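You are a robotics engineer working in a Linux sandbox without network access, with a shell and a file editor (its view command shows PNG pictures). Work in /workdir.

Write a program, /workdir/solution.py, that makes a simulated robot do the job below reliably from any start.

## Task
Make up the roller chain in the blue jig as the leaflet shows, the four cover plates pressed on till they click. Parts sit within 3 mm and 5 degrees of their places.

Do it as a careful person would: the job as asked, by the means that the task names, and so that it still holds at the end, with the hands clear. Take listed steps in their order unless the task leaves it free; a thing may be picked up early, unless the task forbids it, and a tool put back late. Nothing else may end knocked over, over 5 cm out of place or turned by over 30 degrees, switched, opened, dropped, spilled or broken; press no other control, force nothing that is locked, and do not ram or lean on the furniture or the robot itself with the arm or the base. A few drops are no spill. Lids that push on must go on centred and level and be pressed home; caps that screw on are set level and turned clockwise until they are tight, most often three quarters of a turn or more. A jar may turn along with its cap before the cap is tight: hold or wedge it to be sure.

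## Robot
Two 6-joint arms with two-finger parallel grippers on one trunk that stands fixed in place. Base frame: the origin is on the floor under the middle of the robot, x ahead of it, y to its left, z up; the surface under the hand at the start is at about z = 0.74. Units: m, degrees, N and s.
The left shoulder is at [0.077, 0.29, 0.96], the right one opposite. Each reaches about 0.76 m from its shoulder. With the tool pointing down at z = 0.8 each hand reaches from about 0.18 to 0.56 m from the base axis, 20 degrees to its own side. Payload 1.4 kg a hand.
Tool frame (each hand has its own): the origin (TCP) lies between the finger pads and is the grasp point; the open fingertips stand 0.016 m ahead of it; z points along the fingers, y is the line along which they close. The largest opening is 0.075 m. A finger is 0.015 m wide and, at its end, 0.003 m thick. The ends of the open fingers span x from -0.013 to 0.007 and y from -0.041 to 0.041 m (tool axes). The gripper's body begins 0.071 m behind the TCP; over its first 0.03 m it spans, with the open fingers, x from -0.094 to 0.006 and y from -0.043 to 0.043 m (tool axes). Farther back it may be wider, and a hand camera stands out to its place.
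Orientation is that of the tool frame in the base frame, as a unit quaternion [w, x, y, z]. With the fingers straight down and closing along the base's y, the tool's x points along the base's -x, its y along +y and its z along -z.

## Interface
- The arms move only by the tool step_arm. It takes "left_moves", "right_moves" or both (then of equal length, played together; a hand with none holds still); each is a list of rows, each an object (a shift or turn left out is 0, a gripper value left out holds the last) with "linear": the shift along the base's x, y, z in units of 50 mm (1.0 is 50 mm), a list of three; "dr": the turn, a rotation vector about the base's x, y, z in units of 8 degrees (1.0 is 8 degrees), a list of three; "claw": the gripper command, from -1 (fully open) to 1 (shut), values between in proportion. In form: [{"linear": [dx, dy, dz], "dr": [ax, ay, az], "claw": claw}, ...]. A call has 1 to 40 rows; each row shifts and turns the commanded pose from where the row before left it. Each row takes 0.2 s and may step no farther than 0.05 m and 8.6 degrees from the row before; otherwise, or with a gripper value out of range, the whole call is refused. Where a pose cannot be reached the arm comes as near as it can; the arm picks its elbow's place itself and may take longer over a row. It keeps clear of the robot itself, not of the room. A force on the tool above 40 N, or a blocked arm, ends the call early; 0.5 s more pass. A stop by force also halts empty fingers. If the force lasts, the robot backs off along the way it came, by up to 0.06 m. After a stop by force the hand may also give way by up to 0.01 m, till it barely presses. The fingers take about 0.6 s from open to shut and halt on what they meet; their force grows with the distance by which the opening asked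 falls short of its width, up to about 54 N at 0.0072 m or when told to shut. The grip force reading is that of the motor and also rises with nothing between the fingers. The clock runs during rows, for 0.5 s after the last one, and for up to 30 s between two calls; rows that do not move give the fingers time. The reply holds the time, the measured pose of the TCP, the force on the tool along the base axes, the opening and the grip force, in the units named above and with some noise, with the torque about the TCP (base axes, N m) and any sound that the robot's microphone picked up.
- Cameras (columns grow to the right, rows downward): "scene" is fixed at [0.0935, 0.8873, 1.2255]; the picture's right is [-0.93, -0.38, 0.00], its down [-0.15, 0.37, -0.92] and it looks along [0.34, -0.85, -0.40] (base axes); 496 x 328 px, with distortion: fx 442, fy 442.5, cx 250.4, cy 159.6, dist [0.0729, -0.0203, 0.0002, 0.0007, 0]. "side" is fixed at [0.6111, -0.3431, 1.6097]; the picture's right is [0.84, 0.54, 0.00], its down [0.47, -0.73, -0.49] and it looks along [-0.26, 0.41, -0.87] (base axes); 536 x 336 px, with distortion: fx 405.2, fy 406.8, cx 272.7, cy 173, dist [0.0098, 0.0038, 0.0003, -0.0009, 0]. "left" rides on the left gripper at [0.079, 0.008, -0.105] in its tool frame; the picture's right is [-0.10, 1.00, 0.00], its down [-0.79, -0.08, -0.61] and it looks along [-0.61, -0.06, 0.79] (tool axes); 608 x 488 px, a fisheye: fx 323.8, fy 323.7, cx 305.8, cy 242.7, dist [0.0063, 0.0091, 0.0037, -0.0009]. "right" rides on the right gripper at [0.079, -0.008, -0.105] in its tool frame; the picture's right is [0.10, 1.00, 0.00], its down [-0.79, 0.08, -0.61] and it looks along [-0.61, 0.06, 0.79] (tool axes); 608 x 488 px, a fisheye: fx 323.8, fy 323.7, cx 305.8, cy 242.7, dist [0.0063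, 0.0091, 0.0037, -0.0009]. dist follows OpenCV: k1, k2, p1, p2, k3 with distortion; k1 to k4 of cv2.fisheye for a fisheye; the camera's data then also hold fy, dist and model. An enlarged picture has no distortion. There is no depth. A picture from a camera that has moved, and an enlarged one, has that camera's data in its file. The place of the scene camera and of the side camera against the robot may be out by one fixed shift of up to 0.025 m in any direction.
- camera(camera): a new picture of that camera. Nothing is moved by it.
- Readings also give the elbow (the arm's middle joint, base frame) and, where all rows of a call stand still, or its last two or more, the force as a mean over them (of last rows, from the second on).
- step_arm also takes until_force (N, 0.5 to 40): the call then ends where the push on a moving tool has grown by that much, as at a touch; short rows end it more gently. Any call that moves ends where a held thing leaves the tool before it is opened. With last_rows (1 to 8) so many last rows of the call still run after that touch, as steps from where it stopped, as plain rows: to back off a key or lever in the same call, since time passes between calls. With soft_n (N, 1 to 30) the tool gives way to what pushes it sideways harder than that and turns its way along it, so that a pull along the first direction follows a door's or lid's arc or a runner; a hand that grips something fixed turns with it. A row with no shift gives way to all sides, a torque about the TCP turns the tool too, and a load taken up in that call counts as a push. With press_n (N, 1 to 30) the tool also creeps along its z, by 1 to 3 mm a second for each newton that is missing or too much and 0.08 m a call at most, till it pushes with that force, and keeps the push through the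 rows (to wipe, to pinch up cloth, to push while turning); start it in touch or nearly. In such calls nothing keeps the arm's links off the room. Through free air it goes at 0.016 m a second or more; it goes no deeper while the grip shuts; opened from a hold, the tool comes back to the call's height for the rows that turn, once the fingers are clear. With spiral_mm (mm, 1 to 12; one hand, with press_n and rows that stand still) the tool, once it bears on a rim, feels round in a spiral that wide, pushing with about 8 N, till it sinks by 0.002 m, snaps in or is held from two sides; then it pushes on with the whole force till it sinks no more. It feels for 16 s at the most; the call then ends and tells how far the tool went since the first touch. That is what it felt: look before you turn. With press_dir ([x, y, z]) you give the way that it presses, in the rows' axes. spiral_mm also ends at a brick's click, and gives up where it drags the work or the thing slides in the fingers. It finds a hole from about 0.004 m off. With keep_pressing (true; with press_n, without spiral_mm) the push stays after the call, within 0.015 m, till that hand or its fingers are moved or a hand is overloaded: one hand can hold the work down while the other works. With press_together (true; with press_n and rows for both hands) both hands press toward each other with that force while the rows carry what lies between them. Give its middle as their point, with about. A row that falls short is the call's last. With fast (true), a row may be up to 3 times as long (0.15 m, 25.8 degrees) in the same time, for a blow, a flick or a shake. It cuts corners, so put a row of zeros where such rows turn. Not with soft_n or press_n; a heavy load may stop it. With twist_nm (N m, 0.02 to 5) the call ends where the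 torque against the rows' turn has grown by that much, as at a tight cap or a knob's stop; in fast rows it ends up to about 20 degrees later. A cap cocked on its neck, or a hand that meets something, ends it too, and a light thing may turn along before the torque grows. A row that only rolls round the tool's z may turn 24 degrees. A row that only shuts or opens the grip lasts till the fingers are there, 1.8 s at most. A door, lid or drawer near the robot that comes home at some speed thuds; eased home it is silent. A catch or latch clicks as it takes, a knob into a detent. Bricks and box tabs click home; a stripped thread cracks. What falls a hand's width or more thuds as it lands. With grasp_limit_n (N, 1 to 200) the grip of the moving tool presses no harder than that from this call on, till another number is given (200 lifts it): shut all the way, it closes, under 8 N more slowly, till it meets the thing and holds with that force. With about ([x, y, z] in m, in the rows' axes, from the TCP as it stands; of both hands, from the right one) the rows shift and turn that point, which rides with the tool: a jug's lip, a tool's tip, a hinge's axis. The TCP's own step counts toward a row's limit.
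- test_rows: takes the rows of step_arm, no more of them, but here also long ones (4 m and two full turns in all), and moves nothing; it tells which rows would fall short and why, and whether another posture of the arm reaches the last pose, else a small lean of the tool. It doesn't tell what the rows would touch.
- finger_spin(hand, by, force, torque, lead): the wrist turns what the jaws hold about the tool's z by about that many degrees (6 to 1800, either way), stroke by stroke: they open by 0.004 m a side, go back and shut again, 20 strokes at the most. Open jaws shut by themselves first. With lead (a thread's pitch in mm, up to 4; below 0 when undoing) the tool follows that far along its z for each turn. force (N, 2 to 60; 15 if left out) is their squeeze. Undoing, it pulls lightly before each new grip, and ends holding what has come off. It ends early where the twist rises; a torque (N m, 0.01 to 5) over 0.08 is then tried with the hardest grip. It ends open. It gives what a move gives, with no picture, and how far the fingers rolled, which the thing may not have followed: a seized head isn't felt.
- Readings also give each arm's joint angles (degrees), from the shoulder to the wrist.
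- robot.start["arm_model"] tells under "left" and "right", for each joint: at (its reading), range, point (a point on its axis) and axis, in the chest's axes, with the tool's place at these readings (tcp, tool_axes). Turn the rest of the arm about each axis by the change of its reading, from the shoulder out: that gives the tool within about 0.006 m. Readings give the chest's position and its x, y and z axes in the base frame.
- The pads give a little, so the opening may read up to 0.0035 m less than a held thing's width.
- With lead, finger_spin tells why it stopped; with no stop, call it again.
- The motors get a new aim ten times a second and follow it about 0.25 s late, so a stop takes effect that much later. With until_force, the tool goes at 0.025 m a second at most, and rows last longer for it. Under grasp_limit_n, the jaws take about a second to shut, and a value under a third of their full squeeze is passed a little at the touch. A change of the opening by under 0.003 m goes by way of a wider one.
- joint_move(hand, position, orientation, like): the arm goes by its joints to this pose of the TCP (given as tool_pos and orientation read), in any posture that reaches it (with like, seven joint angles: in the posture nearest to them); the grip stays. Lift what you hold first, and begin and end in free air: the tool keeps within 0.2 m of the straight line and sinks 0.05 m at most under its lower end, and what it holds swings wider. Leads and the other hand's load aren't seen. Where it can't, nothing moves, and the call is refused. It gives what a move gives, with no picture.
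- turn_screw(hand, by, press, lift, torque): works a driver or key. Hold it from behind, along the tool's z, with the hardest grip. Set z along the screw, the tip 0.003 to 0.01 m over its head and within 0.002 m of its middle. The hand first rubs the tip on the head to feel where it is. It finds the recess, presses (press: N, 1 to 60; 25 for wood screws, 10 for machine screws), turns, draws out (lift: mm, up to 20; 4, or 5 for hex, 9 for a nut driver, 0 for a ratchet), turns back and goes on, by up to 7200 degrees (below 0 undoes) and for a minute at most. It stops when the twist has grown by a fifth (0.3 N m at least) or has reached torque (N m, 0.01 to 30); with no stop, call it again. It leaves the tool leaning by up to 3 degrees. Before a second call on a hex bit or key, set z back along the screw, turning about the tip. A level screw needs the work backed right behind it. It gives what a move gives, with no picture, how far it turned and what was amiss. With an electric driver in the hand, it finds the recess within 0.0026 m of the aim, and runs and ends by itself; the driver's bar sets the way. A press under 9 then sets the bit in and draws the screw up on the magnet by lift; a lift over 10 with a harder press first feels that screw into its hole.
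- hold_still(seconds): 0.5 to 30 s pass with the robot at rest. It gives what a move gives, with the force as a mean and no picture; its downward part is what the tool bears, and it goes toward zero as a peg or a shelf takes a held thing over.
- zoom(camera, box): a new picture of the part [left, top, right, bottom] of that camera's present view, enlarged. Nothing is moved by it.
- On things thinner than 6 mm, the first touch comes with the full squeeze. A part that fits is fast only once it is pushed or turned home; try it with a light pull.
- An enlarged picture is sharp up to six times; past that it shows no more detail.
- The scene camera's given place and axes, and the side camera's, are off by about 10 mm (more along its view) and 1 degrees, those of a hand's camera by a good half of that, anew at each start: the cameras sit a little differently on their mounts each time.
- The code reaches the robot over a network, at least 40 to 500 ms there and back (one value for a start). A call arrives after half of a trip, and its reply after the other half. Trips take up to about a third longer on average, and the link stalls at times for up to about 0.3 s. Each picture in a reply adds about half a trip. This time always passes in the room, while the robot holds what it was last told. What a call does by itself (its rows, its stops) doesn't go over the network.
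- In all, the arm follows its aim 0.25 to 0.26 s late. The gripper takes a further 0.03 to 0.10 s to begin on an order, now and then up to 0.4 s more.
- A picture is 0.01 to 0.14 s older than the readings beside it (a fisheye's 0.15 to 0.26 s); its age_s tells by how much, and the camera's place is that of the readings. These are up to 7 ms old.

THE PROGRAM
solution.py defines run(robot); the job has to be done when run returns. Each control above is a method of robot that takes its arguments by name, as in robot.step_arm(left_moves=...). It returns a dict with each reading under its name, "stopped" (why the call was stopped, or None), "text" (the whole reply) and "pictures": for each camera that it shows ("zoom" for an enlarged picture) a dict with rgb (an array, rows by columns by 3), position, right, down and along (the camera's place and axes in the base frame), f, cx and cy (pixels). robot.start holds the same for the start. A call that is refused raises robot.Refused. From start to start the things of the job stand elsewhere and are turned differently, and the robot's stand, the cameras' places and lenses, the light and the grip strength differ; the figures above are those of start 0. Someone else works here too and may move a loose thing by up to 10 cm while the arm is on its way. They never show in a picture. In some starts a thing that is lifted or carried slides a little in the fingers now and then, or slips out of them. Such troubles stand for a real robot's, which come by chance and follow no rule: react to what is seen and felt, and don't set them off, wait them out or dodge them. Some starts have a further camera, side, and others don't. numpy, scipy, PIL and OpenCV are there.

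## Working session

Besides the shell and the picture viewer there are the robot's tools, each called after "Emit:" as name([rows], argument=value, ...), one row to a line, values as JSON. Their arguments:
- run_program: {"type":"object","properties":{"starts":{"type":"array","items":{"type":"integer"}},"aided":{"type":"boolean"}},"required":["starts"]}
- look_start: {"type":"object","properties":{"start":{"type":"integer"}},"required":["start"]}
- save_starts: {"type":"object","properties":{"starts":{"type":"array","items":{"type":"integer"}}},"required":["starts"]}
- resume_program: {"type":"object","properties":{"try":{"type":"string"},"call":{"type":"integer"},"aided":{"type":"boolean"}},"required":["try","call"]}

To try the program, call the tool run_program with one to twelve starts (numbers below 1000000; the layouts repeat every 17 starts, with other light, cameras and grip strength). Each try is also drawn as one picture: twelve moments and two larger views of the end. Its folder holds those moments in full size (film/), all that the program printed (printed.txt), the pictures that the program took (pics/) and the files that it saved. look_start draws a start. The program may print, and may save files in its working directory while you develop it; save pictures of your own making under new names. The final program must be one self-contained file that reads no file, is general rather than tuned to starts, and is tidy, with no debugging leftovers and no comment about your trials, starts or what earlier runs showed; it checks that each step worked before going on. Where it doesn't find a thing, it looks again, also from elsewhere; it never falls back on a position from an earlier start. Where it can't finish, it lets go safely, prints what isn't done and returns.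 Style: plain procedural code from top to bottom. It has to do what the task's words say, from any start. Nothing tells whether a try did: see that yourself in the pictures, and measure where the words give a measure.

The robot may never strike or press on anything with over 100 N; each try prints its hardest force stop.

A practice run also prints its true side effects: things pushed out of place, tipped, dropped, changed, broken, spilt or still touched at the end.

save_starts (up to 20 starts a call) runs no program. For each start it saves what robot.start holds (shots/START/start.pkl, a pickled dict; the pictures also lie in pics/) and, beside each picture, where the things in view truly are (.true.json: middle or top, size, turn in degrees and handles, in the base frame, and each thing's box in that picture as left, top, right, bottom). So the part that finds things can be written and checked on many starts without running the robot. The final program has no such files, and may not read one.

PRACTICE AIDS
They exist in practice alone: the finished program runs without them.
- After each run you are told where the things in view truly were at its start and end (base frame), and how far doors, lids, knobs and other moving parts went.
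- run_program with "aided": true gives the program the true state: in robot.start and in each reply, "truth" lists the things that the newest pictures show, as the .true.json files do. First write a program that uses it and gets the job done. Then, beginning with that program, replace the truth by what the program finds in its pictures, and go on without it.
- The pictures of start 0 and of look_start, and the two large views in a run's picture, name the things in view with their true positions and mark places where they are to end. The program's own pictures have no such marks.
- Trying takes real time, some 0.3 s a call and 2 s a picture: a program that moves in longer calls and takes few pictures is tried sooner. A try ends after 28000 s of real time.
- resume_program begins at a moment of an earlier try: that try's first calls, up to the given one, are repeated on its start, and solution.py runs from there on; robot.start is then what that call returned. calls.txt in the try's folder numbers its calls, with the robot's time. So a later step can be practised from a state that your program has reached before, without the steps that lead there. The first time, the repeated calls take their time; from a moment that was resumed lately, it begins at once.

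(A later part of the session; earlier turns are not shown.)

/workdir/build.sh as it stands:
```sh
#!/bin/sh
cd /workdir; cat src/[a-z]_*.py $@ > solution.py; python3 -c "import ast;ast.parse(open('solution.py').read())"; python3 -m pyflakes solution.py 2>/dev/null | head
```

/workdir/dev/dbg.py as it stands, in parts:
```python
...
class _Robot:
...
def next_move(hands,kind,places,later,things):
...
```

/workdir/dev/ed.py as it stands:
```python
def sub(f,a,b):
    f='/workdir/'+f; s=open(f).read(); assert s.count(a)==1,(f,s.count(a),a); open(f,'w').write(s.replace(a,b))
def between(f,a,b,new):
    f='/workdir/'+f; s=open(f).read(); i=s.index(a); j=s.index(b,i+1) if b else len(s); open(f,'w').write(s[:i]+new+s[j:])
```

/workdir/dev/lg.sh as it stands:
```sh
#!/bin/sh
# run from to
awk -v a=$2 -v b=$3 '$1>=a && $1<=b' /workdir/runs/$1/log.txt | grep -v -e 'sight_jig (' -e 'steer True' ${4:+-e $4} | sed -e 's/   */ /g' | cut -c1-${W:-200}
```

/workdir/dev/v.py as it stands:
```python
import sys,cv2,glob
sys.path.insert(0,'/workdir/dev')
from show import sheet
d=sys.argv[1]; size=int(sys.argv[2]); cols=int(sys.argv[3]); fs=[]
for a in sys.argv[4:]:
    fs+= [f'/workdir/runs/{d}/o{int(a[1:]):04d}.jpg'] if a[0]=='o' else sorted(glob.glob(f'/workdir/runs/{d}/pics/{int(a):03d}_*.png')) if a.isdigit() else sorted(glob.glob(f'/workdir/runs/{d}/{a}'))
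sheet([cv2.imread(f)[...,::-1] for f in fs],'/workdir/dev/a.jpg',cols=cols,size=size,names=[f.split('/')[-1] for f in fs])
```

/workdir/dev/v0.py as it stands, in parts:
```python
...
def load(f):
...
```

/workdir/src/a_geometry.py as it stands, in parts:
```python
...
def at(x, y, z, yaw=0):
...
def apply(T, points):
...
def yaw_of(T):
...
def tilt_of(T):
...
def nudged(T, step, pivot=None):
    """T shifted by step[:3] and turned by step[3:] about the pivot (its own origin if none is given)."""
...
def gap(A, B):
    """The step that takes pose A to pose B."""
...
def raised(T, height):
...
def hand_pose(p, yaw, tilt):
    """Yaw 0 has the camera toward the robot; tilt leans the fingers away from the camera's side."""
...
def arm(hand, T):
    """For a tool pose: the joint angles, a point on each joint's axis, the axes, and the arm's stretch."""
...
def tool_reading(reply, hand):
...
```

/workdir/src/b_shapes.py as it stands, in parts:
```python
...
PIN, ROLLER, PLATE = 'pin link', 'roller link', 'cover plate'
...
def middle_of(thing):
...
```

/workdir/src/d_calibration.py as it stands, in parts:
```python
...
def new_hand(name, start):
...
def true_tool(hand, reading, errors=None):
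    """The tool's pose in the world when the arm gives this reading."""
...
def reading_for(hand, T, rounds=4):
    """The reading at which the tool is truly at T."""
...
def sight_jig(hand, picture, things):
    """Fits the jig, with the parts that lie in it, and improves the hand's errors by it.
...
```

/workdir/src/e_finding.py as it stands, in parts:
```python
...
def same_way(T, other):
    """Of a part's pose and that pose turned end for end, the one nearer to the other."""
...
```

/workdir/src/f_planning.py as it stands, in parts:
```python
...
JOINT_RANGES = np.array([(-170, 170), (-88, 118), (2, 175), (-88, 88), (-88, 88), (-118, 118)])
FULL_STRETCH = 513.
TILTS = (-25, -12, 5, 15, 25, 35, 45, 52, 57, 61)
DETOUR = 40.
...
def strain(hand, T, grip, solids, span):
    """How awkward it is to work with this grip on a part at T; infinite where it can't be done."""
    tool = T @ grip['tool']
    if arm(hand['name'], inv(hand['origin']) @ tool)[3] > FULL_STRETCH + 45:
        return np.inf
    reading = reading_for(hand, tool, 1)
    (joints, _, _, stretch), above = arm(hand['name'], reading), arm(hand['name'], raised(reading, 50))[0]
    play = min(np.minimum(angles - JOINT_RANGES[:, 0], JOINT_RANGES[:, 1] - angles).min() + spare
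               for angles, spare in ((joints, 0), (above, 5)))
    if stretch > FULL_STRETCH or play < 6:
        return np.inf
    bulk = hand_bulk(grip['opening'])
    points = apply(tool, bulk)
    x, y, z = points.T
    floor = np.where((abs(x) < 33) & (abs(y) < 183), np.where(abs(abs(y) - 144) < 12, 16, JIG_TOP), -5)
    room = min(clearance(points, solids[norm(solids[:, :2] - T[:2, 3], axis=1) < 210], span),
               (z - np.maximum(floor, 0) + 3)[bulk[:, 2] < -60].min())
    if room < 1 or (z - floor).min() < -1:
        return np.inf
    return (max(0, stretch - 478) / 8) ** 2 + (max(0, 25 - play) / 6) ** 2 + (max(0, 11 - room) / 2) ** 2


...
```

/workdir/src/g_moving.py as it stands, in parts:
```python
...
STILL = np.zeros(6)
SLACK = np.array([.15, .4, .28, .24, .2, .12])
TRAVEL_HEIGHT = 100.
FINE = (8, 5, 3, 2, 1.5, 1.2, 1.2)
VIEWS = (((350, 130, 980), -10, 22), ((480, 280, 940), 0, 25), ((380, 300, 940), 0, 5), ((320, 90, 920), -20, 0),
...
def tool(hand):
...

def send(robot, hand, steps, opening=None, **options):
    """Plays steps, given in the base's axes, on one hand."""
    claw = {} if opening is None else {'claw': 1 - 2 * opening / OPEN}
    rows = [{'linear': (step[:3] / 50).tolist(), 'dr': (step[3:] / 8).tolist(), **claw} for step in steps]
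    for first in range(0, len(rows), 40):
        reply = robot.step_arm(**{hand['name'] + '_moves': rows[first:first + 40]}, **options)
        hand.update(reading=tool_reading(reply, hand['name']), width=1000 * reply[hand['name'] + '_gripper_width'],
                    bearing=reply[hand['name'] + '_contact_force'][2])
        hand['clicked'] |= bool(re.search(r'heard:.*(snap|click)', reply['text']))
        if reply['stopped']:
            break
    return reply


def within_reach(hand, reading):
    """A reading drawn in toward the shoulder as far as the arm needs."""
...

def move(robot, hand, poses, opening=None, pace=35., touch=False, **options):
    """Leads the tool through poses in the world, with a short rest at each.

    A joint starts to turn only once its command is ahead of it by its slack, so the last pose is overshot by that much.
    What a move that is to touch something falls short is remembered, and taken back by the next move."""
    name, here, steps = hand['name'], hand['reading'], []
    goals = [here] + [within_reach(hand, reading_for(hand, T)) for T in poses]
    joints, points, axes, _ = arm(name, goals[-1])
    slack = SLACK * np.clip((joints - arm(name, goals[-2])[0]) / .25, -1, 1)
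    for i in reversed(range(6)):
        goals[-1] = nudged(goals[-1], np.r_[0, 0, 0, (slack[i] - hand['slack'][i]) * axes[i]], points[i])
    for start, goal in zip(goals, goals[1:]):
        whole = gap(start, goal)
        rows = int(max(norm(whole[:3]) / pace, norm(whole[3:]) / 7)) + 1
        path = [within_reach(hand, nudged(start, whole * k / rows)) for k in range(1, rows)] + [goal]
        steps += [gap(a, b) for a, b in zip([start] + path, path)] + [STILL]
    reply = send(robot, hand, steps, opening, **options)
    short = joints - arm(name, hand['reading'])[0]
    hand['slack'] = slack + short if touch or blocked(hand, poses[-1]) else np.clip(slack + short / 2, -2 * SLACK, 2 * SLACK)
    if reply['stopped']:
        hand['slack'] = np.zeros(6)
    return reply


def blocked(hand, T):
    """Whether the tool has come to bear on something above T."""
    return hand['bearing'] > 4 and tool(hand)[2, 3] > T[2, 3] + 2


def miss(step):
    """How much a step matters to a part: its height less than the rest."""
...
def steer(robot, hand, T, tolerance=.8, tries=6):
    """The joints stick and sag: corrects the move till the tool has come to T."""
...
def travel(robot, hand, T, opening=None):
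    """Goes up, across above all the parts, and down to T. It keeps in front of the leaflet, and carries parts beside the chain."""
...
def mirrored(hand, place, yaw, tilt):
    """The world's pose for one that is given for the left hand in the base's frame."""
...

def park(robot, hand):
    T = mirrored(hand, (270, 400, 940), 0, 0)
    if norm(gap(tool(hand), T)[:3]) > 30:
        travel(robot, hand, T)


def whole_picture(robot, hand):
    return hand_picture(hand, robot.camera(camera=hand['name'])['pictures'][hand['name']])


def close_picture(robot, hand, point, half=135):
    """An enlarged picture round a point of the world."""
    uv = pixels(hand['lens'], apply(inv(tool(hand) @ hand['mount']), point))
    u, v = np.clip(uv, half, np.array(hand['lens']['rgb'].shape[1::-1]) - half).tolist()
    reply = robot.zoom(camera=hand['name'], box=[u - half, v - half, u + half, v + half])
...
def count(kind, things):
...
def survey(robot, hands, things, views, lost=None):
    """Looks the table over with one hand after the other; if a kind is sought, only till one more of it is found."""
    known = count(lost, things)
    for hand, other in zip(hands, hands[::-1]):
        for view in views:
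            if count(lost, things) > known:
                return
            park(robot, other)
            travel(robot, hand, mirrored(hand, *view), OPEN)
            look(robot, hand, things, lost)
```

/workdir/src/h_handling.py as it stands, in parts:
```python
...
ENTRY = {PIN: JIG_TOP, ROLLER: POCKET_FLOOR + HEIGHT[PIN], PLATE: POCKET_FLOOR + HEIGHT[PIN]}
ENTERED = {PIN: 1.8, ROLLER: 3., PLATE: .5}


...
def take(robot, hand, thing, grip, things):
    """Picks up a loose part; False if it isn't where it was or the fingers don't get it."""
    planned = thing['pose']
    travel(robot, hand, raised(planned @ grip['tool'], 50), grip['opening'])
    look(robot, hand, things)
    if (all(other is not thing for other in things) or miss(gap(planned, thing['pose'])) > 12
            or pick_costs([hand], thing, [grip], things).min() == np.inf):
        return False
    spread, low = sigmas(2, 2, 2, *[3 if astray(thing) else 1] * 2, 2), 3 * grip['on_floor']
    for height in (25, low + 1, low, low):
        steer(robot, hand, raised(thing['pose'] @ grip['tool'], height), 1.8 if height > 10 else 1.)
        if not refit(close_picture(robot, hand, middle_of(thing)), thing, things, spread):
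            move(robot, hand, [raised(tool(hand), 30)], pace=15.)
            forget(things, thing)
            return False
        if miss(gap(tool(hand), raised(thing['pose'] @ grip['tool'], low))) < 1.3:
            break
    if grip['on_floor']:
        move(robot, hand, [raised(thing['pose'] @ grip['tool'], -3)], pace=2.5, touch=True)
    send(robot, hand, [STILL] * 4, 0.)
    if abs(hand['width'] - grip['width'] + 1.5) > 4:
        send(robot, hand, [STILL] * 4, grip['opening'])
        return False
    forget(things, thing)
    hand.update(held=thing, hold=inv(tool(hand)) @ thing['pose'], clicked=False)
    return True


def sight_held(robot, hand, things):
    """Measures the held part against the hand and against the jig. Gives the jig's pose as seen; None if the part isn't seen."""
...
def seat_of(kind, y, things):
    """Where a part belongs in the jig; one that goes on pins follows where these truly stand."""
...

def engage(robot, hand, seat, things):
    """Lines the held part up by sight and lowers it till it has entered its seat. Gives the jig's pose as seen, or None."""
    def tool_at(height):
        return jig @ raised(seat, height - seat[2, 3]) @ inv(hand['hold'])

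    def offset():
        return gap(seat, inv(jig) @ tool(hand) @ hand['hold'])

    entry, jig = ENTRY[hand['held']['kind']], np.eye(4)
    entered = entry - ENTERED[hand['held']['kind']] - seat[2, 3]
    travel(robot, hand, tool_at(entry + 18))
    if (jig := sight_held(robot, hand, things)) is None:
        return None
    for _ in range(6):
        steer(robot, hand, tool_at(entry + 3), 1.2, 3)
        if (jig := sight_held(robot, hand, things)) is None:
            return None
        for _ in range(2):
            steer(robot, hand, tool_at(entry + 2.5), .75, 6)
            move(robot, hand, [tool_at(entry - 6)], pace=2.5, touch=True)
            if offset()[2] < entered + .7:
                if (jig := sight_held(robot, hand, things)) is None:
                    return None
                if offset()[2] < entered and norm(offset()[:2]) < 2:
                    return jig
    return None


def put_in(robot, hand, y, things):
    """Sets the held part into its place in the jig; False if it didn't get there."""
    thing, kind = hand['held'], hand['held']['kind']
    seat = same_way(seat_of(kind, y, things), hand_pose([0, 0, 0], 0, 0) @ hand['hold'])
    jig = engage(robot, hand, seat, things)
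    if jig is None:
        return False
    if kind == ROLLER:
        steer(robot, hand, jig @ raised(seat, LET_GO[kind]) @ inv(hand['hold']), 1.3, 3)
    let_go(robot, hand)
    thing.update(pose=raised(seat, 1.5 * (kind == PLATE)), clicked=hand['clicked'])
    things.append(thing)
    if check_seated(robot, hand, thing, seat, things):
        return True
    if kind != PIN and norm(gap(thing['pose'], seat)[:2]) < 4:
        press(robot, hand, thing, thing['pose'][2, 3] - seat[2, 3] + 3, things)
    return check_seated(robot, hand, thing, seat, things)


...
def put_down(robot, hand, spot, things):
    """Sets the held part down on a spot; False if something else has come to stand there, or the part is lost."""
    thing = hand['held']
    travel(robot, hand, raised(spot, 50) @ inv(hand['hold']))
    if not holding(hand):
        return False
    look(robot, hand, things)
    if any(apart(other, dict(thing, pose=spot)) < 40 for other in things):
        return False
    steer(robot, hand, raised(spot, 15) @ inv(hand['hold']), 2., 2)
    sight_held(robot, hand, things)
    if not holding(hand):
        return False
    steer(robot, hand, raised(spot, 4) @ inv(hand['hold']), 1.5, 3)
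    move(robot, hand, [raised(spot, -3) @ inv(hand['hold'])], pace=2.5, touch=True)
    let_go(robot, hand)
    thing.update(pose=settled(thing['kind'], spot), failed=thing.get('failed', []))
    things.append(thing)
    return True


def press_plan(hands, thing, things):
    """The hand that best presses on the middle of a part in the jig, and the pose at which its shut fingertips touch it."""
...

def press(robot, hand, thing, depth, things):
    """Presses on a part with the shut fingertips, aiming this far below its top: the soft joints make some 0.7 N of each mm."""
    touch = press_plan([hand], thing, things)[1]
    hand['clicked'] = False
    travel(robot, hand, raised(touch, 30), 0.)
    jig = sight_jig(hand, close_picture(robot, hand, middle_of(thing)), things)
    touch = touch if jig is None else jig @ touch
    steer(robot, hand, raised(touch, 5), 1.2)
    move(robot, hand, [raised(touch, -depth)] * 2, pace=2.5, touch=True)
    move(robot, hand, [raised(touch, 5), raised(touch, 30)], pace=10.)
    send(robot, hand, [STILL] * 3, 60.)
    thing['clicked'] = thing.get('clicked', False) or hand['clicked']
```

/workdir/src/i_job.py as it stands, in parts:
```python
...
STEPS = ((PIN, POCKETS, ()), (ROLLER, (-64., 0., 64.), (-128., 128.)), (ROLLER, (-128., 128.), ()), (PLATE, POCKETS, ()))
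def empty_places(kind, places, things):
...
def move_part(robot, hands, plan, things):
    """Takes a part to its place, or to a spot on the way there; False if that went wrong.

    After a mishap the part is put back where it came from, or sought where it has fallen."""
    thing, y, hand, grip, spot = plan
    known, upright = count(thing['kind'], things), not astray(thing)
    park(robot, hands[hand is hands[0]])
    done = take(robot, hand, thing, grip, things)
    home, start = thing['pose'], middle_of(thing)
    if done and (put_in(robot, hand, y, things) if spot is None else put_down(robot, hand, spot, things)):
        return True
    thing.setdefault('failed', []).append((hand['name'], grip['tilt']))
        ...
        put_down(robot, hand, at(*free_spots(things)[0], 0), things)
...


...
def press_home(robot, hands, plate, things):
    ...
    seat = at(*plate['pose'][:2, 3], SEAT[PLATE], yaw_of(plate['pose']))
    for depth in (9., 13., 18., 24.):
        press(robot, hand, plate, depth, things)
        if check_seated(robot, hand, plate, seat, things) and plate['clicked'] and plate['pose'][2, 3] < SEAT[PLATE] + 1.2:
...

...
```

```bash
cd /workdir; export OMP_NUM_THREADS=1; cp -r src /workdir/dev/src019; cat > /tmp/e.py <<'EOF'
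exec(open('/workdir/dev/ed.py').read())
between('src/g_moving.py','def move(robot','def blocked(','''def bent(hand, reading, angles):
    """A reading with each joint turned on by an angle."""
    _, points, axes, _ = arm(hand['name'], reading)
    for i in reversed(range(6)):
        reading = nudged(reading, np.r_[0, 0, 0, angles[i] * axes[i]], points[i])
    return reading


def pushed(hand, T, force):
    """What to aim at so that a tool that is held up at T bears straight down with this force: the joints give like springs."""
    reading = reading_for(hand, T)
    _, points, axes, _ = arm(hand['name'], reading)
    levers = np.cross(axes, reading[:3, 3] - points)[:, 2]
    return true_tool(hand, bent(hand, reading, -np.degrees(force * levers / STIFFNESS)))


def rows_to(start, goal, pace):
    whole = gap(start, goal)
    rows = int(max(norm(whole[:3]) / pace, norm(whole[3:]) / 7)) + 1
    return [nudged(start, whole * (k + 1) / rows) for k in range(rows)]


def move(robot, hand, poses, opening=None, pace=35., touch=False):
    """Leads the tool through poses in the world, with a short rest at each.

    A joint starts to turn only once its command is ahead of it by its slack, so each leg begins by taking that up.
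    What a move that is to touch something falls short is remembered, and taken back by the next move."""
    goals = [hand['reading']] + [within_reach(hand, reading_for(hand, T)) for T in poses]
    joints = [arm(hand['name'], goal)[0] for goal in goals]
    path = [bent(hand, goals[0], hand['slack'])]
    for start, goal, turn in zip(goals, goals[1:], np.diff(joints, axis=0)):
        slack = SLACK * np.clip(turn / .25, -1, 1)
        path += rows_to(path[-1], bent(hand, start, slack), 15.)
        path += [bent(hand, within_reach(hand, P), slack) for P in rows_to(start, goal, pace) + [goal]]
    reply = send(robot, hand, [gap(a, b) for a, b in zip(path, path[1:])], opening)
    short = joints[-1] - arm(hand['name'], hand['reading'])[0]
    hand['slack'] = slack + short if touch or blocked(hand, poses[-1]) else np.clip(slack + short / 2, -2 * SLACK, 2 * SLACK)
    if reply['stopped']:
        hand['slack'] = np.zeros(6)
    return reply


''')
sub('src/g_moving.py',"TRAVEL_HEIGHT = 100.\n","STIFFNESS = 1000 * np.array([100, 100, 100, 50, 50, 50])\nTRAVEL_HEIGHT = 100.\n")
sub('src/g_moving.py',"def send(robot, hand, steps, opening=None, **options):","def send(robot, hand, steps, opening=None):")
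sub('src/g_moving.py',"rows[first:first + 40]}, **options)","rows[first:first + 40]})")
between('src/g_moving.py','def park(','def whole_picture','''def park(robot, hand):
    """Takes a hand out of the other's way; False if it doesn't get there. An arm that is held up first moves off its trunk."""
    T = mirrored(hand, (280, 400, 940), 0, 0)
    for attempt in range(4):
        if norm(gap(tool(hand), T)[:3]) < 40:
            return True
        if attempt:
            here = tool(hand)
            move(robot, hand, [hand_pose(here[:3, 3] + [30, 0, 10], yaw_of(here), tilt_of(here) / 2)], pace=15.)
        travel(robot, hand, T)
    return norm(gap(tool(hand), T)[:3]) < 40


''')
sub('src/g_moving.py','''            if count(lost, things) > known:
                return
            park(robot, other)
''','''            if count(lost, things) > known or not park(robot, other):
                return
''')
sub('src/f_planning.py','''    if room < 1 or (z - floor).min() < -1:
        return np.inf
    return (max(0, stretch - 478) / 8) ** 2 + (max(0, 25 - play) / 6) ** 2 + (max(0, 11 - room) / 2) ** 2
''','''    ahead = apply(reading, bulk)[:, 0].min() - TRUNK_FRONT
    if room < 1 or (z - floor).min() < -1 or ahead < 0:
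        return np.inf
    return (np.maximum(0, [(stretch - 478) / 8, (25 - play) / 6, (11 - room) / 2, (30 - ahead) / 10]) ** 2).sum()
''')
sub('src/f_planning.py',"FULL_STRETCH = 513.\n","FULL_STRETCH, TRUNK_FRONT = 513., 168.\n")
between('src/h_handling.py','def engage(','def put_in(','''def engage(robot, hand, seat, things):
    """Lines the held part up by sight and lowers it till it has entered its seat. Gives the jig's pose as seen, or None.

    A part that catches on the rim is moved round a little under a light push, then lifted and lined up anew."""
    def tool_at(height):
        return jig @ raised(seat, height - seat[2, 3]) @ inv(hand['hold'])

    def offset():
        return gap(seat, inv(jig) @ tool(hand) @ hand['hold'])

    entry, jig = ENTRY[hand['held']['kind']], np.eye(4)
    entered = entry - ENTERED[hand['held']['kind']] - seat[2, 3]
    travel(robot, hand, tool_at(entry + 18))
    if (jig := sight_held(robot, hand, things)) is None:
        return None
    for _ in range(8):
        steer(robot, hand, tool_at(entry + 3), 1.2, 3)
        if (jig := sight_held(robot, hand, things)) is None:
            return None
        steer(robot, hand, tool_at(entry + 2.5), .75, 6)
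        rim = tool_at(entry - 3)
        push = pushed(hand, rim, .8)
        for poses in ([rim, push], *([at(x, y, 0) @ push for x, y in shifts] for shifts in WIGGLES)):
            move(robot, hand, poses, pace=2.5, touch=True)
            if offset()[2] < entered + .7:
                if (jig := sight_held(robot, hand, things)) is None:
                    return None
                if offset()[2] < entered and norm(offset()[:2]) < 2.5:
                    return jig
    return None


''')
sub('src/h_handling.py',"ENTERED = {PIN: 1.8, ROLLER: 3., PLATE: .5}\n","ENTERED = {PIN: 1.8, ROLLER: 3., PLATE: 1.7}\nWIGGLES = (((-1.5, 0), (0, -1.5), (0, 0)), ((1.5, 0), (0, 1.5), (0, 0)))\n")
sub('src/h_handling.py','''            break
    if grip['on_floor']:
        move(robot, hand, [raised(thing['pose'] @ grip['tool'], -3)], pace=2.5, touch=True)
''','''            break
    if miss(gap(tool(hand), raised(thing['pose'] @ grip['tool'], low))) > 4:
        return False
    if grip['on_floor']:
        rest = thing['pose'] @ grip['tool']
        move(robot, hand, [rest, pushed(hand, rest, .8)], pace=2.5, touch=True)
''')
sub('src/h_handling.py',"    move(robot, hand, [raised(spot, -3) @ inv(hand['hold'])], pace=2.5, touch=True)\n","    rest = spot @ inv(hand['hold'])\n    move(robot, hand, [rest, pushed(hand, rest, .8)], pace=2.5, touch=True)\n")
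between('src/h_handling.py','def press(robot',None,'''def press(robot, hand, thing, forces, things):
    """Presses on a part with the shut fingertips, with one force after the other till it clicks."""
    touch = press_plan([hand], thing, things)[1]
    hand['clicked'] = False
    travel(robot, hand, raised(touch, 30), 0.)
    jig = sight_jig(hand, close_picture(robot, hand, middle_of(thing)), things)
    touch = touch if jig is None else jig @ touch
    if steer(robot, hand, raised(touch, 5), 1.2) or miss(gap(tool(hand), raised(touch, 5))) < 3:
        move(robot, hand, [raised(touch, -1)], pace=2.5, touch=True)
        for force in forces:
            if move(robot, hand, [pushed(hand, touch, force)], pace=4., touch=True)['stopped'] or hand['clicked']:
                break
    move(robot, hand, [raised(touch, 5), raised(touch, 30)], pace=10.)
    send(robot, hand, [STILL] * 3, 60.)
    thing['clicked'] = thing.get('clicked', False) or hand['clicked']
''')
sub('src/h_handling.py',"press(robot, hand, thing, thing['pose'][2, 3] - seat[2, 3] + 3, things)","press(robot, hand, thing, [2.], things)")
sub('src/i_job.py',"    for depth in (9., 13., 18., 24.):\n        press(robot, hand, plate, depth, things)","    for forces in ((4, 6, 9), (6, 9, 13), (9, 13, 18)):\n        press(robot, hand, plate, forces, things)")
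sub('src/i_job.py',"    park(robot, hands[hand is hands[0]])\n    done =","    if not park(robot, hands[hand is hands[0]]):\n        return False\n    done =")
sub('src/i_job.py',"    park(robot, hands[hand is hands[0]])\n    seat =","    if not park(robot, hands[hand is hands[0]]):\n        return False\n    seat =")
EOF
python3 /tmp/e.py; (python3 dev/plan1.py 0 4 7 9 & python3 dev/plan1.py 11 12 14 15; wait); grep -n " take " runs/019_start{1,23,21,11,9,5}/log.txt | grep -e "tilt [34]" | cut -d/ -f2,3 | cut -c1-110
```

```text
11 1s pL10:0 pL10:0 pL15:0 pL25:0 rL10:0 rL10:0 rR20:0 rR10:0 rL10:0 cR15:0 cR25:0 cR35:0 cR45:15
0 1s pL10:0 pL10:0 pL20:0 pL30:2 rL10:0 rL20:0 rL10:0 rR10:0 rL5:0 cR15:0 cR25:0 cR35:0 cL45:11
12 4s pR15:0 pL20:0 pL30:0 [pL52 w10 c3 0+0 (200,226)->(-90,70 l0)] pR20:0 rR15:0 rR25:0 rL35:0 rR10:0 rL20:0 cR15:0 cR20:0 cR30:0 cR40:0
4 4s pL10:0 pL15:0 pL30:0 [pL35 w10 c3 0+0 (175,244)->(-150,150 l0)] pR20:0 rL10:0 rR10:0 rL25:0 rL10:0 rR5:0 cR10:0 cR15:0 cR25:0 cR40:0
14 1s pL10:0 pR10:0 pL20:0 pL30:0 rR10:0 rR15:0 rR45:0 rL10:0 rR20:0 cR10:0 cR10:0 cR20:0 cR30:0
7 3s pR15:0 pL30:0 pL40:0 pR45:1 rR15:0 rR20:0 rR45:2 rR10:0 [rL57 w26 c3 1+1 (169,317)->(30,310 l0)] rL25:0 cR10:0 cR15:0 cR20:0 cR30:0
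15 5s pL10:0 pL15:0 pL20:0 [pL25 w10 c3 0+0 (136,221)->(-90,110 l0)] pR20:0 rR10:0 rR20:0 rL30:0 rL10:0 rR5:0 cR10:0 cR15:0 cR25:0 cR40:0
9 5s pL10:0 pL15:0 pL20:0 pL35:0 rL10:0 rR30:0 [rL25 w26 c3 0+0 (123,323)->(90,310 l0)] [rR52 w26 c3 1+0 (171,-279)->(-105,-110 l0)] rR10:0 rR5:0 rL25:0 cR10:0 cR15:0 cR25:0 cR40:0
019_start1/log.txt:96: 130  178.7  take left pin link (90.0 310.0 0.0|0.0 0.0 140.0) tilt 35 width 42
019_start1/log.txt:159: 222  291.1  take left roller link (69.8 -0.6 -0.5|0.1 -0.2 107.0) tilt 40 width 58
019_start1/log.txt:215: 304  402.7  take left roller link (70.6 0.5 0.0|0.0 0.0 108.1) tilt 35 width 58
019_start1/log.txt:236: 336  444.6  take right roller link (69.9 -105.6 -1.0|-0.2 0.2 -99.4) tilt 45 width 58
019_start1/log.txt:293: 431  571.5  take right roller link (70.4 -107.7 0.0|0.0 0.0 -100.8) tilt 45 width 58
019_start1/log.txt:348: 523  693.7  take right roller link (72.1 -105.4 0.0|0.0 0.0 -101.5) tilt 45 width 58
019_start1/log.txt:457: 678  901.0  take right cover plate (-75.9 -265.3 14.6|0.0 0.0 -179.7) tilt 35 width 58
019_start1/log.txt:475: 695  926.8  take right cover plate (42.1 -259.4 14.3|-0.0 0.2 6.8) tilt 45 width 58
019_start23/log.txt:55:  69  103.0  take left pin link (-67.1 56.2 -0.2|0.1 0.1 117.3) tilt 45 width 42
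019_start23/log.txt:115: 164  230.1  take left pin link (-68.4 55.0 0.0|0.0 0.0 118.3) tilt 35 width 42
019_start23/log.txt:150: 224  306.9  take left pin link (77.8 18.2 -0.7|0.0 -0.1 -5.1) tilt 45 width 42
019_start23/log.txt:187: 274  374.5  take left roller link (-150.6 -21.6 0.1|-0.2 0.0 -112.1) tilt 30 width 58
019_start23/log.txt:206: 296  416.1  take right roller link (101.0 -267.0 -0.3|0.3 0.1 86.2) tilt 35 width 26
019_start23/log.txt:222: 316  449.6  take right roller link (-83.8 -133.6 -0.4|0.3 -0.0 49.0) tilt 40 width 58
019_start23/log.txt:272: 393  561.2  take right roller link (-89.9 -29.1 0.5|0.5 -0.1 170.6) tilt 30 width 58
019_start23/log.txt:296: 425  606.4  take right cover plate (-159.5 -277.0 15.1|0.0 -0.0 6.8) tilt 30 width 58
019_start23/log.txt:314: 444  636.8  take right cover plate (-100.5 -270.9 15.2|0.0 -0.0 -177.7) tilt 40 width
019_start21/log.txt:62:  79  105.5  take left pin link (73.1 21.8 -1.3|0.1 -0.1 -59.3) tilt 30 width 42
019_start21/log.txt:113: 157  195.6  take left pin link (176.3 247.1 -1.3|-0.2 -0.1 -89.9) tilt 45 width 10
019_start21/log.txt:133: 177  221.6  take left pin link (139.2 253.3 0.4|0.0 -0.1 107.4) tilt 45 width 42
019_start21/log.txt:203: 262  348.0  take left roller link (117.3 317.8 -1.4|0.4 0.6 29.9) tilt 30 width 58
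019_start21/log.txt:278: 350  470.6  take right cover plate (107.3 -279.5 13.3|-0.2 0.4 -1.2) tilt 30 width 58
019_start21/log.txt:316: 398  537.0  take right cover plate (-67.6 -270.6 13.4|0.1 -0.1 -1.3) tilt 40 width 58
019_start11/log.txt:224: 251  356.0  take right cover plate (-28.3 -275.0 14.0|-0.0 0.4 6.2) tilt 35 width 58
019_start11/log.txt:246: 280  394.9  take right cover plate (29.7 -269.9 14.1|-0.2 0.6 7.9) tilt 45 width 58
019_start9/log.txt:70:  74  116.6  take left pin link (84.7 224.9 -0.5|0.4 0.3 100.5) tilt 35 width 42
019_start9/log.txt:130: 142  222.8  take left roller link (122.0 321.7 -0.7|0.5 -0.0 106.2) tilt 40 width 58
019_start9/log.txt:245: 310  474.6  take left roller link (-144.1 -101.5 -0.6|-0.1 0.3 -70.4) tilt 30 width 58
019_start9/log.txt:271: 336  505.5  take left roller link (-142.4 -96.7 -2.5|0.2 0.8 -70.4) tilt 40 width 58
019_start9/log.txt:360: 502  691.5  take right cover plate (-75.5 -255.0 15.7|-6.5 -5.4 -178.7) tilt 35 width 
019_start9/log.txt:435: 590  829.0  take right cover plate (-6.3 -240.5 14.5|0.0 0.0 10.5) tilt 40 width 58
019_start5/log.txt:70:  83  124.0  take left pin link (60.5 87.7 0.3|0.1 0.2 -76.0) tilt 30 width 42
019_start5/log.txt:132: 157  229.9  take right roller link (81.8 -140.5 -0.5|-0.2 0.1 165.7) tilt 40 width 58
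019_start5/log.txt:238: 293  423.1  take right cover plate (-97.9 -280.9 14.5|0.0 -0.1 -169.5) tilt 35 width 5
019_start5/log.txt:256: 312  453.7  take right cover plate (-41.7 -266.1 13.1|-0.0 -0.1 -165.1) tilt 45 width 
```

```bash
cd /workdir; cat > dev/res.py <<'EOF'

# ---- resume: picks the saved state that matches robot.start
import glob as _glob
def _restore(robot):
    best=None
    for f in _glob.glob('/workdir/runs/*/state*.pkl'):
        if not any('/%s_'%r in f for r in _RUNS): continue
        s=_pickle.load(open(f,'rb'))
        d=sum(norm(gap(h['reading'],tool_reading(robot.start,h['name']))) for h in s['hands'])
        if best is None or d<best[0]: best=d,f,s
    d,f,s=best; print('resumed',f[14:],'%.2f'%d)
    for h,l in zip(s['hands'],s['lens']):
        h['lens']=dict(l,rgb=np.zeros((488,608,3),np.uint8))
        for k,v in new_hand.__defaults_new__.items(): h.setdefault(k,v)
    return s['hands'],s['things']
new_hand.__defaults_new__={}
def _plan(hands,things):
    kind,places,later=[(kind, empty, list(later)) for kind, places, later in STEPS if (empty := empty_places(kind, places, things))][0]
    return next_move(hands,kind,places,later,things)
EOF
cat > dev/peck.py <<'EOF'
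_RUNS=['019']
def run(robot):
    robot=_Robot(robot); hands,things=_restore(robot)
    thing,y,hand,grip,spot=_plan(hands,things); park(robot,hands[hand is hands[0]])
    print(thing['kind'],y,hand['name'],grip['tilt'],take(robot,hand,thing,grip,things))
    kind=thing['kind']; n=[0]; mv=move
    def counted(*a,**k):
        n[0]+=bool(k.get('touch')); return mv(*a,**k)
    globals()['move']=counted; out=[]
    for i in range(5):
        n[0]=0; seat = same_way(seat_of(kind, y, things), hand_pose([0, 0, 0], 0, 0) @ hand['hold'])
        jig=engage(robot,hand,seat,things)
        out.append('%d %s'%(n[0],None if jig is None else gap(seat, inv(jig) @ tool(hand) @ hand['hold'])[:3]))
        if hand['clicked']: break
        move(robot,hand,[raised(tool(hand),14)],pace=5.)
    print('; '.join(out))
EOF
./build.sh dev/dbg.py dev/res.py dev/peck.py; for r in 1 23 21 11 9 5; do ls runs/019_start$r/state* | sed 's/.*state0*//;s/.pkl//' | tr '\n' ' '; echo; done; grep " take " runs/019_start11/log.txt | sed -n 13p;  grep " take " runs/019_start5/log.txt | sed -n 7p
```

```text
14 43 72 110 130 191 222 304 335 431 523 605 627 651 678 695 725 741 
14 49 69 164 224 254 274 295 316 359 392 425 444 466 483 509 527 
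14 52 79 157 177 216 244 262 285 305 332 350 378 398 
14 33 54 77 98 120 145 168 190 215 234 251 280 388 394 430 433 470 473 508 511 
14 34 52 74 96 117 142 245 268 293 296 309 322 335 365 398 426 438 470 502 516 539 562 590 
14 41 65 83 114 133 156 216 240 271 293 312 334 354 
 280  394.9  take right cover plate (29.7 -269.9 14.1|-0.2 0.6 7.9) tilt 45 width 58
 157  229.9  take right roller link (81.8 -140.5 -0.5|-0.2 0.1 165.7) tilt 40 width 58
```

Emit:
resume_program(try="019_start1", call=222)

```text
start 1: the program ran to its end; ended at 402 s after 70 calls; force stops 0; side effects: chain rollers0 is still touched; picture: runs/021_start1/film.png
truly, at the start (base frame, m): pin link middle [0.373, 0.152, 0.76], turned -64.0 degrees; pin link middle [0.613, 0.427, 0.76], turned 1.0 degrees; pin link middle [0.391, 0.304, 0.76], turned -131.0 degrees; pin link middle [0.506, 0.361, 0.76], turned -85.0 degrees; roller link middle [0.605, 0.058, 0.754], turned 17.0 degrees; roller link middle [0.415, -0.129, 0.754], turned 67.0 degrees; roller link middle [0.605, -0.044, 0.754], turned 171.0 degrees; roller link middle [0.587, 0.212, 0.754], turned 119.0 degrees; roller link middle [0.442, 0.017, 0.754], turned 72.0 degrees; cover plate middle [0.4, -0.208, 0.757], turned -85.0 degrees; cover plate middle [0.458, -0.205, 0.757], turned -90.0 degrees; cover plate middle [0.516, -0.202, 0.757], turned -86.0 degrees; cover plate middle [0.574, -0.199, 0.757], turned -84.0 degrees; cover plate rest middle [0.487, -0.204, 0.747], turned 3.0 degrees; small thread die middle [0.44, 0.46, 0.745], turned -102.0 degrees; leaflet middle [0.724, 0.06, 0.887], turned -90.0 degrees
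truly, at the end (base frame, m): pin link middle [0.535, 0.092, 0.767], turned -90.0 degrees; pin link middle [0.535, -0.035, 0.767], turned 90.0 degrees; pin link middle [0.535, 0.029, 0.767], turned -90.0 degrees; pin link middle [0.535, 0.156, 0.767], turned -89.0 degrees; roller link middle [0.535, 0.124, 0.807], turned 89.0 degrees; roller link middle [0.415, -0.129, 0.754], turned 67.0 degrees; roller link middle [0.605, -0.044, 0.754], turned 171.0 degrees; roller link middle [0.535, 0.06, 0.765], turned 89.0 degrees; roller link middle [0.442, 0.017, 0.754], turned 72.0 degrees; cover plate middle [0.4, -0.208, 0.757], turned -85.0 degrees; cover plate middle [0.458, -0.205, 0.757], turned -90.0 degrees; cover plate middle [0.516, -0.202, 0.757], turned -86.0 degrees; cover plate middle [0.574, -0.199, 0.757], turned -84.0 degrees; leaflet middle [0.724, 0.06, 0.887], turned -90.0 degrees; largest thread die middle [0.535, 0.455, 0.749], turned -80.0 degrees; cover plate rest middle [0.487, -0.204, 0.747], turned 3.0 degrees
resumed 019_start1/state0222.pkl 1.97
roller link 64.0 left 40 True
2 [-1.8  0.2 29.8]; 2 [-1.8  0.8 30.5]; 2 [-2.0  0.1 29.5]; 2 [-1.6 -0.4 30.4]; 5 [-1.6 -0.1 30.0]
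```

Emit:
resume_program(try="019_start23", call=69)

```text
start 23: the program ran to its end; ended at 252 s after 97 calls; force stops 0; side effects: chain pins2 is still touched; picture: runs/022_start23/film.png
truly, at the start (base frame, m): pin link middle [0.664, 0.078, 0.76], turned -95.0 degrees; pin link middle [0.463, 0.375, 0.76], turned -70.0 degrees; pin link middle [0.518, 0.115, 0.76], turned -153.0 degrees; pin link middle [0.395, 0.269, 0.76], turned -94.0 degrees; roller link middle [0.545, 0.255, 0.754], turned 171.0 degrees; roller link middle [0.463, 0.212, 0.754], turned -69.0 degrees; roller link middle [0.436, 0.039, 0.754], turned 158.0 degrees; roller link middle [0.687, -0.204, 0.754], turned 177.0 degrees; roller link middle [0.503, -0.074, 0.754], turned 139.0 degrees; cover plate middle [0.427, -0.215, 0.757], turned -83.0 degrees; cover plate middle [0.485, -0.21, 0.757], turned -88.0 degrees; cover plate middle [0.543, -0.205, 0.757], turned -84.0 degrees; cover plate middle [0.6, -0.2, 0.757], turned -82.0 degrees; small thread die middle [0.49, 0.46, 0.745], turned -102.0 degrees; large thread die middle [0.515, 0.535, 0.747], turned -91.0 degrees; cover plate rest middle [0.514, -0.207, 0.747], turned 5.0 degrees
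truly, at the end (base frame, m): pin link middle [0.664, 0.078, 0.76], turned -95.0 degrees; pin link middle [0.586, 0.155, 0.767], turned -90.0 degrees; pin link middle [0.587, -0.037, 0.781], turned -90.0 degrees; pin link middle [0.586, 0.091, 0.767], turned -90.0 degrees; roller link middle [0.545, 0.255, 0.754], turned 171.0 degrees; roller link middle [0.463, 0.212, 0.754], turned -69.0 degrees; roller link middle [0.436, 0.039, 0.754], turned 158.0 degrees; roller link middle [0.687, -0.204, 0.754], turned 177.0 degrees; roller link middle [0.503, -0.074, 0.754], turned 139.0 degrees; cover plate middle [0.427, -0.215, 0.757], turned -83.0 degrees; cover plate middle [0.485, -0.21, 0.757], turned -88.0 degrees; cover plate middle [0.543, -0.205, 0.757], turned -84.0 degrees; cover plate middle [0.6, -0.2, 0.757], turned -82.0 degrees; cover plate rest middle [0.514, -0.207, 0.747], turned 5.0 degrees; leaflet middle [0.778, 0.069, 0.887], turned -91.0 degrees
resumed 019_start23/state0069.pkl 0.91
pin link -96.0 left 45 True
1 [-0.7 -0.1  0.4]; 2 [-0.8 -0.2  0.7]; 2 [-1.0 -0.2  0.5]; 8 [ 0.2  1.3  1.8]; 2 [-0.6 -0.5  0.6]
```

```bash
cd /workdir; export OMP_NUM_THREADS=1; W=220 dev/lg.sh 019_start11 388 436 | grep -e update_map -e take -e fallen | cut -c1-170 | awk 'NR<6 || NR>16'; python3 dev/v.py 019_start11 500 3 o378 o381 o388 o394 o433 'film/*11*' && echo ok
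```

```text
 389 549.9 take left cover plate (0.0 96.0 40.4|0.0 0.0 0.1) tilt 15 width 26
 391 552.9 <update_map 
 391 552.9 <take False width 47.4
 393 558.2 <find_fallen 0.83(-4,95,42 l26) 0.30(9,120,41 l22) 0.29(6,108,14 l1)
 394 558.2 <update_map c~(-3,95,40)
 406 594.9 <update_map c~(-3,94,40)
 408 600.4 <find_fallen 0.25(-192,351,2 l12) 0.21(-74,342,0 l18) 0.19(-153,350,3 l15)
 408 600.4 <update_map c~(-3,94,40)
 410 607.3 <find_fallen 0.24(234,353,1 l9) 0.18(207,353,2 l21) 0.17(228,325,2 l10)
 410 607.3 <update_map c~(-3,94,40)
 413 615.2 <find_fallen 
 413 615.2 <update_map c~(-3,94,40)
 415 621.0 <find_fallen 0.36(29,-277,4 l20) 0.27(-9,-253,0 l19) 0.19(-1,-282,1 l6)
 415 621.0 <update_map c~(-3,94,40)
 417 625.7 <find_fallen 0.42(-51,-259,0 l43) 0.41(-103,-264,1 l40) 0.40(-77,-262,1 l40)
 417 625.7 <update_map c~(-3,94,40)
 419 632.2 <find_fallen 0.45(-1,-293,0 l43) 0.43(-66,-296,2 l42) 0.34(-19,-273,1 l14)
 421 632.2 <update_map c~(-3,94,40)
 423 639.0 <find_fallen 0.30(27,-272,1 l20) 0.23(1,-268,2 l12)
 423 639.0 <update_map c~(-3,97,41)
 425 646.1 <find_fallen 0.46(29,-249,1 l39) 0.41(2,-252,2 l36) 0.38(-46,-255,1 l36)
 426 646.1 <update_map c~(-3,97,41)
 428 651.4 <find_fallen 
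 428 651.4 <update_map c~(-3,97,41)
 430 657.4 <find_fallen 
 430 657.4 <update_map c~(-3,97,41)
 431 664.4 take left cover plate (-3.4 97.1 41.9|0.2 32.9 -178.6) tilt 25 width 58
 433 667.2 <update_map c~(-3,95,41)
 433 667.2 <take False width 68.3
 435 672.5 <find_fallen 
 435 672.5 <update_map c~(-3,95,41)
ok
```

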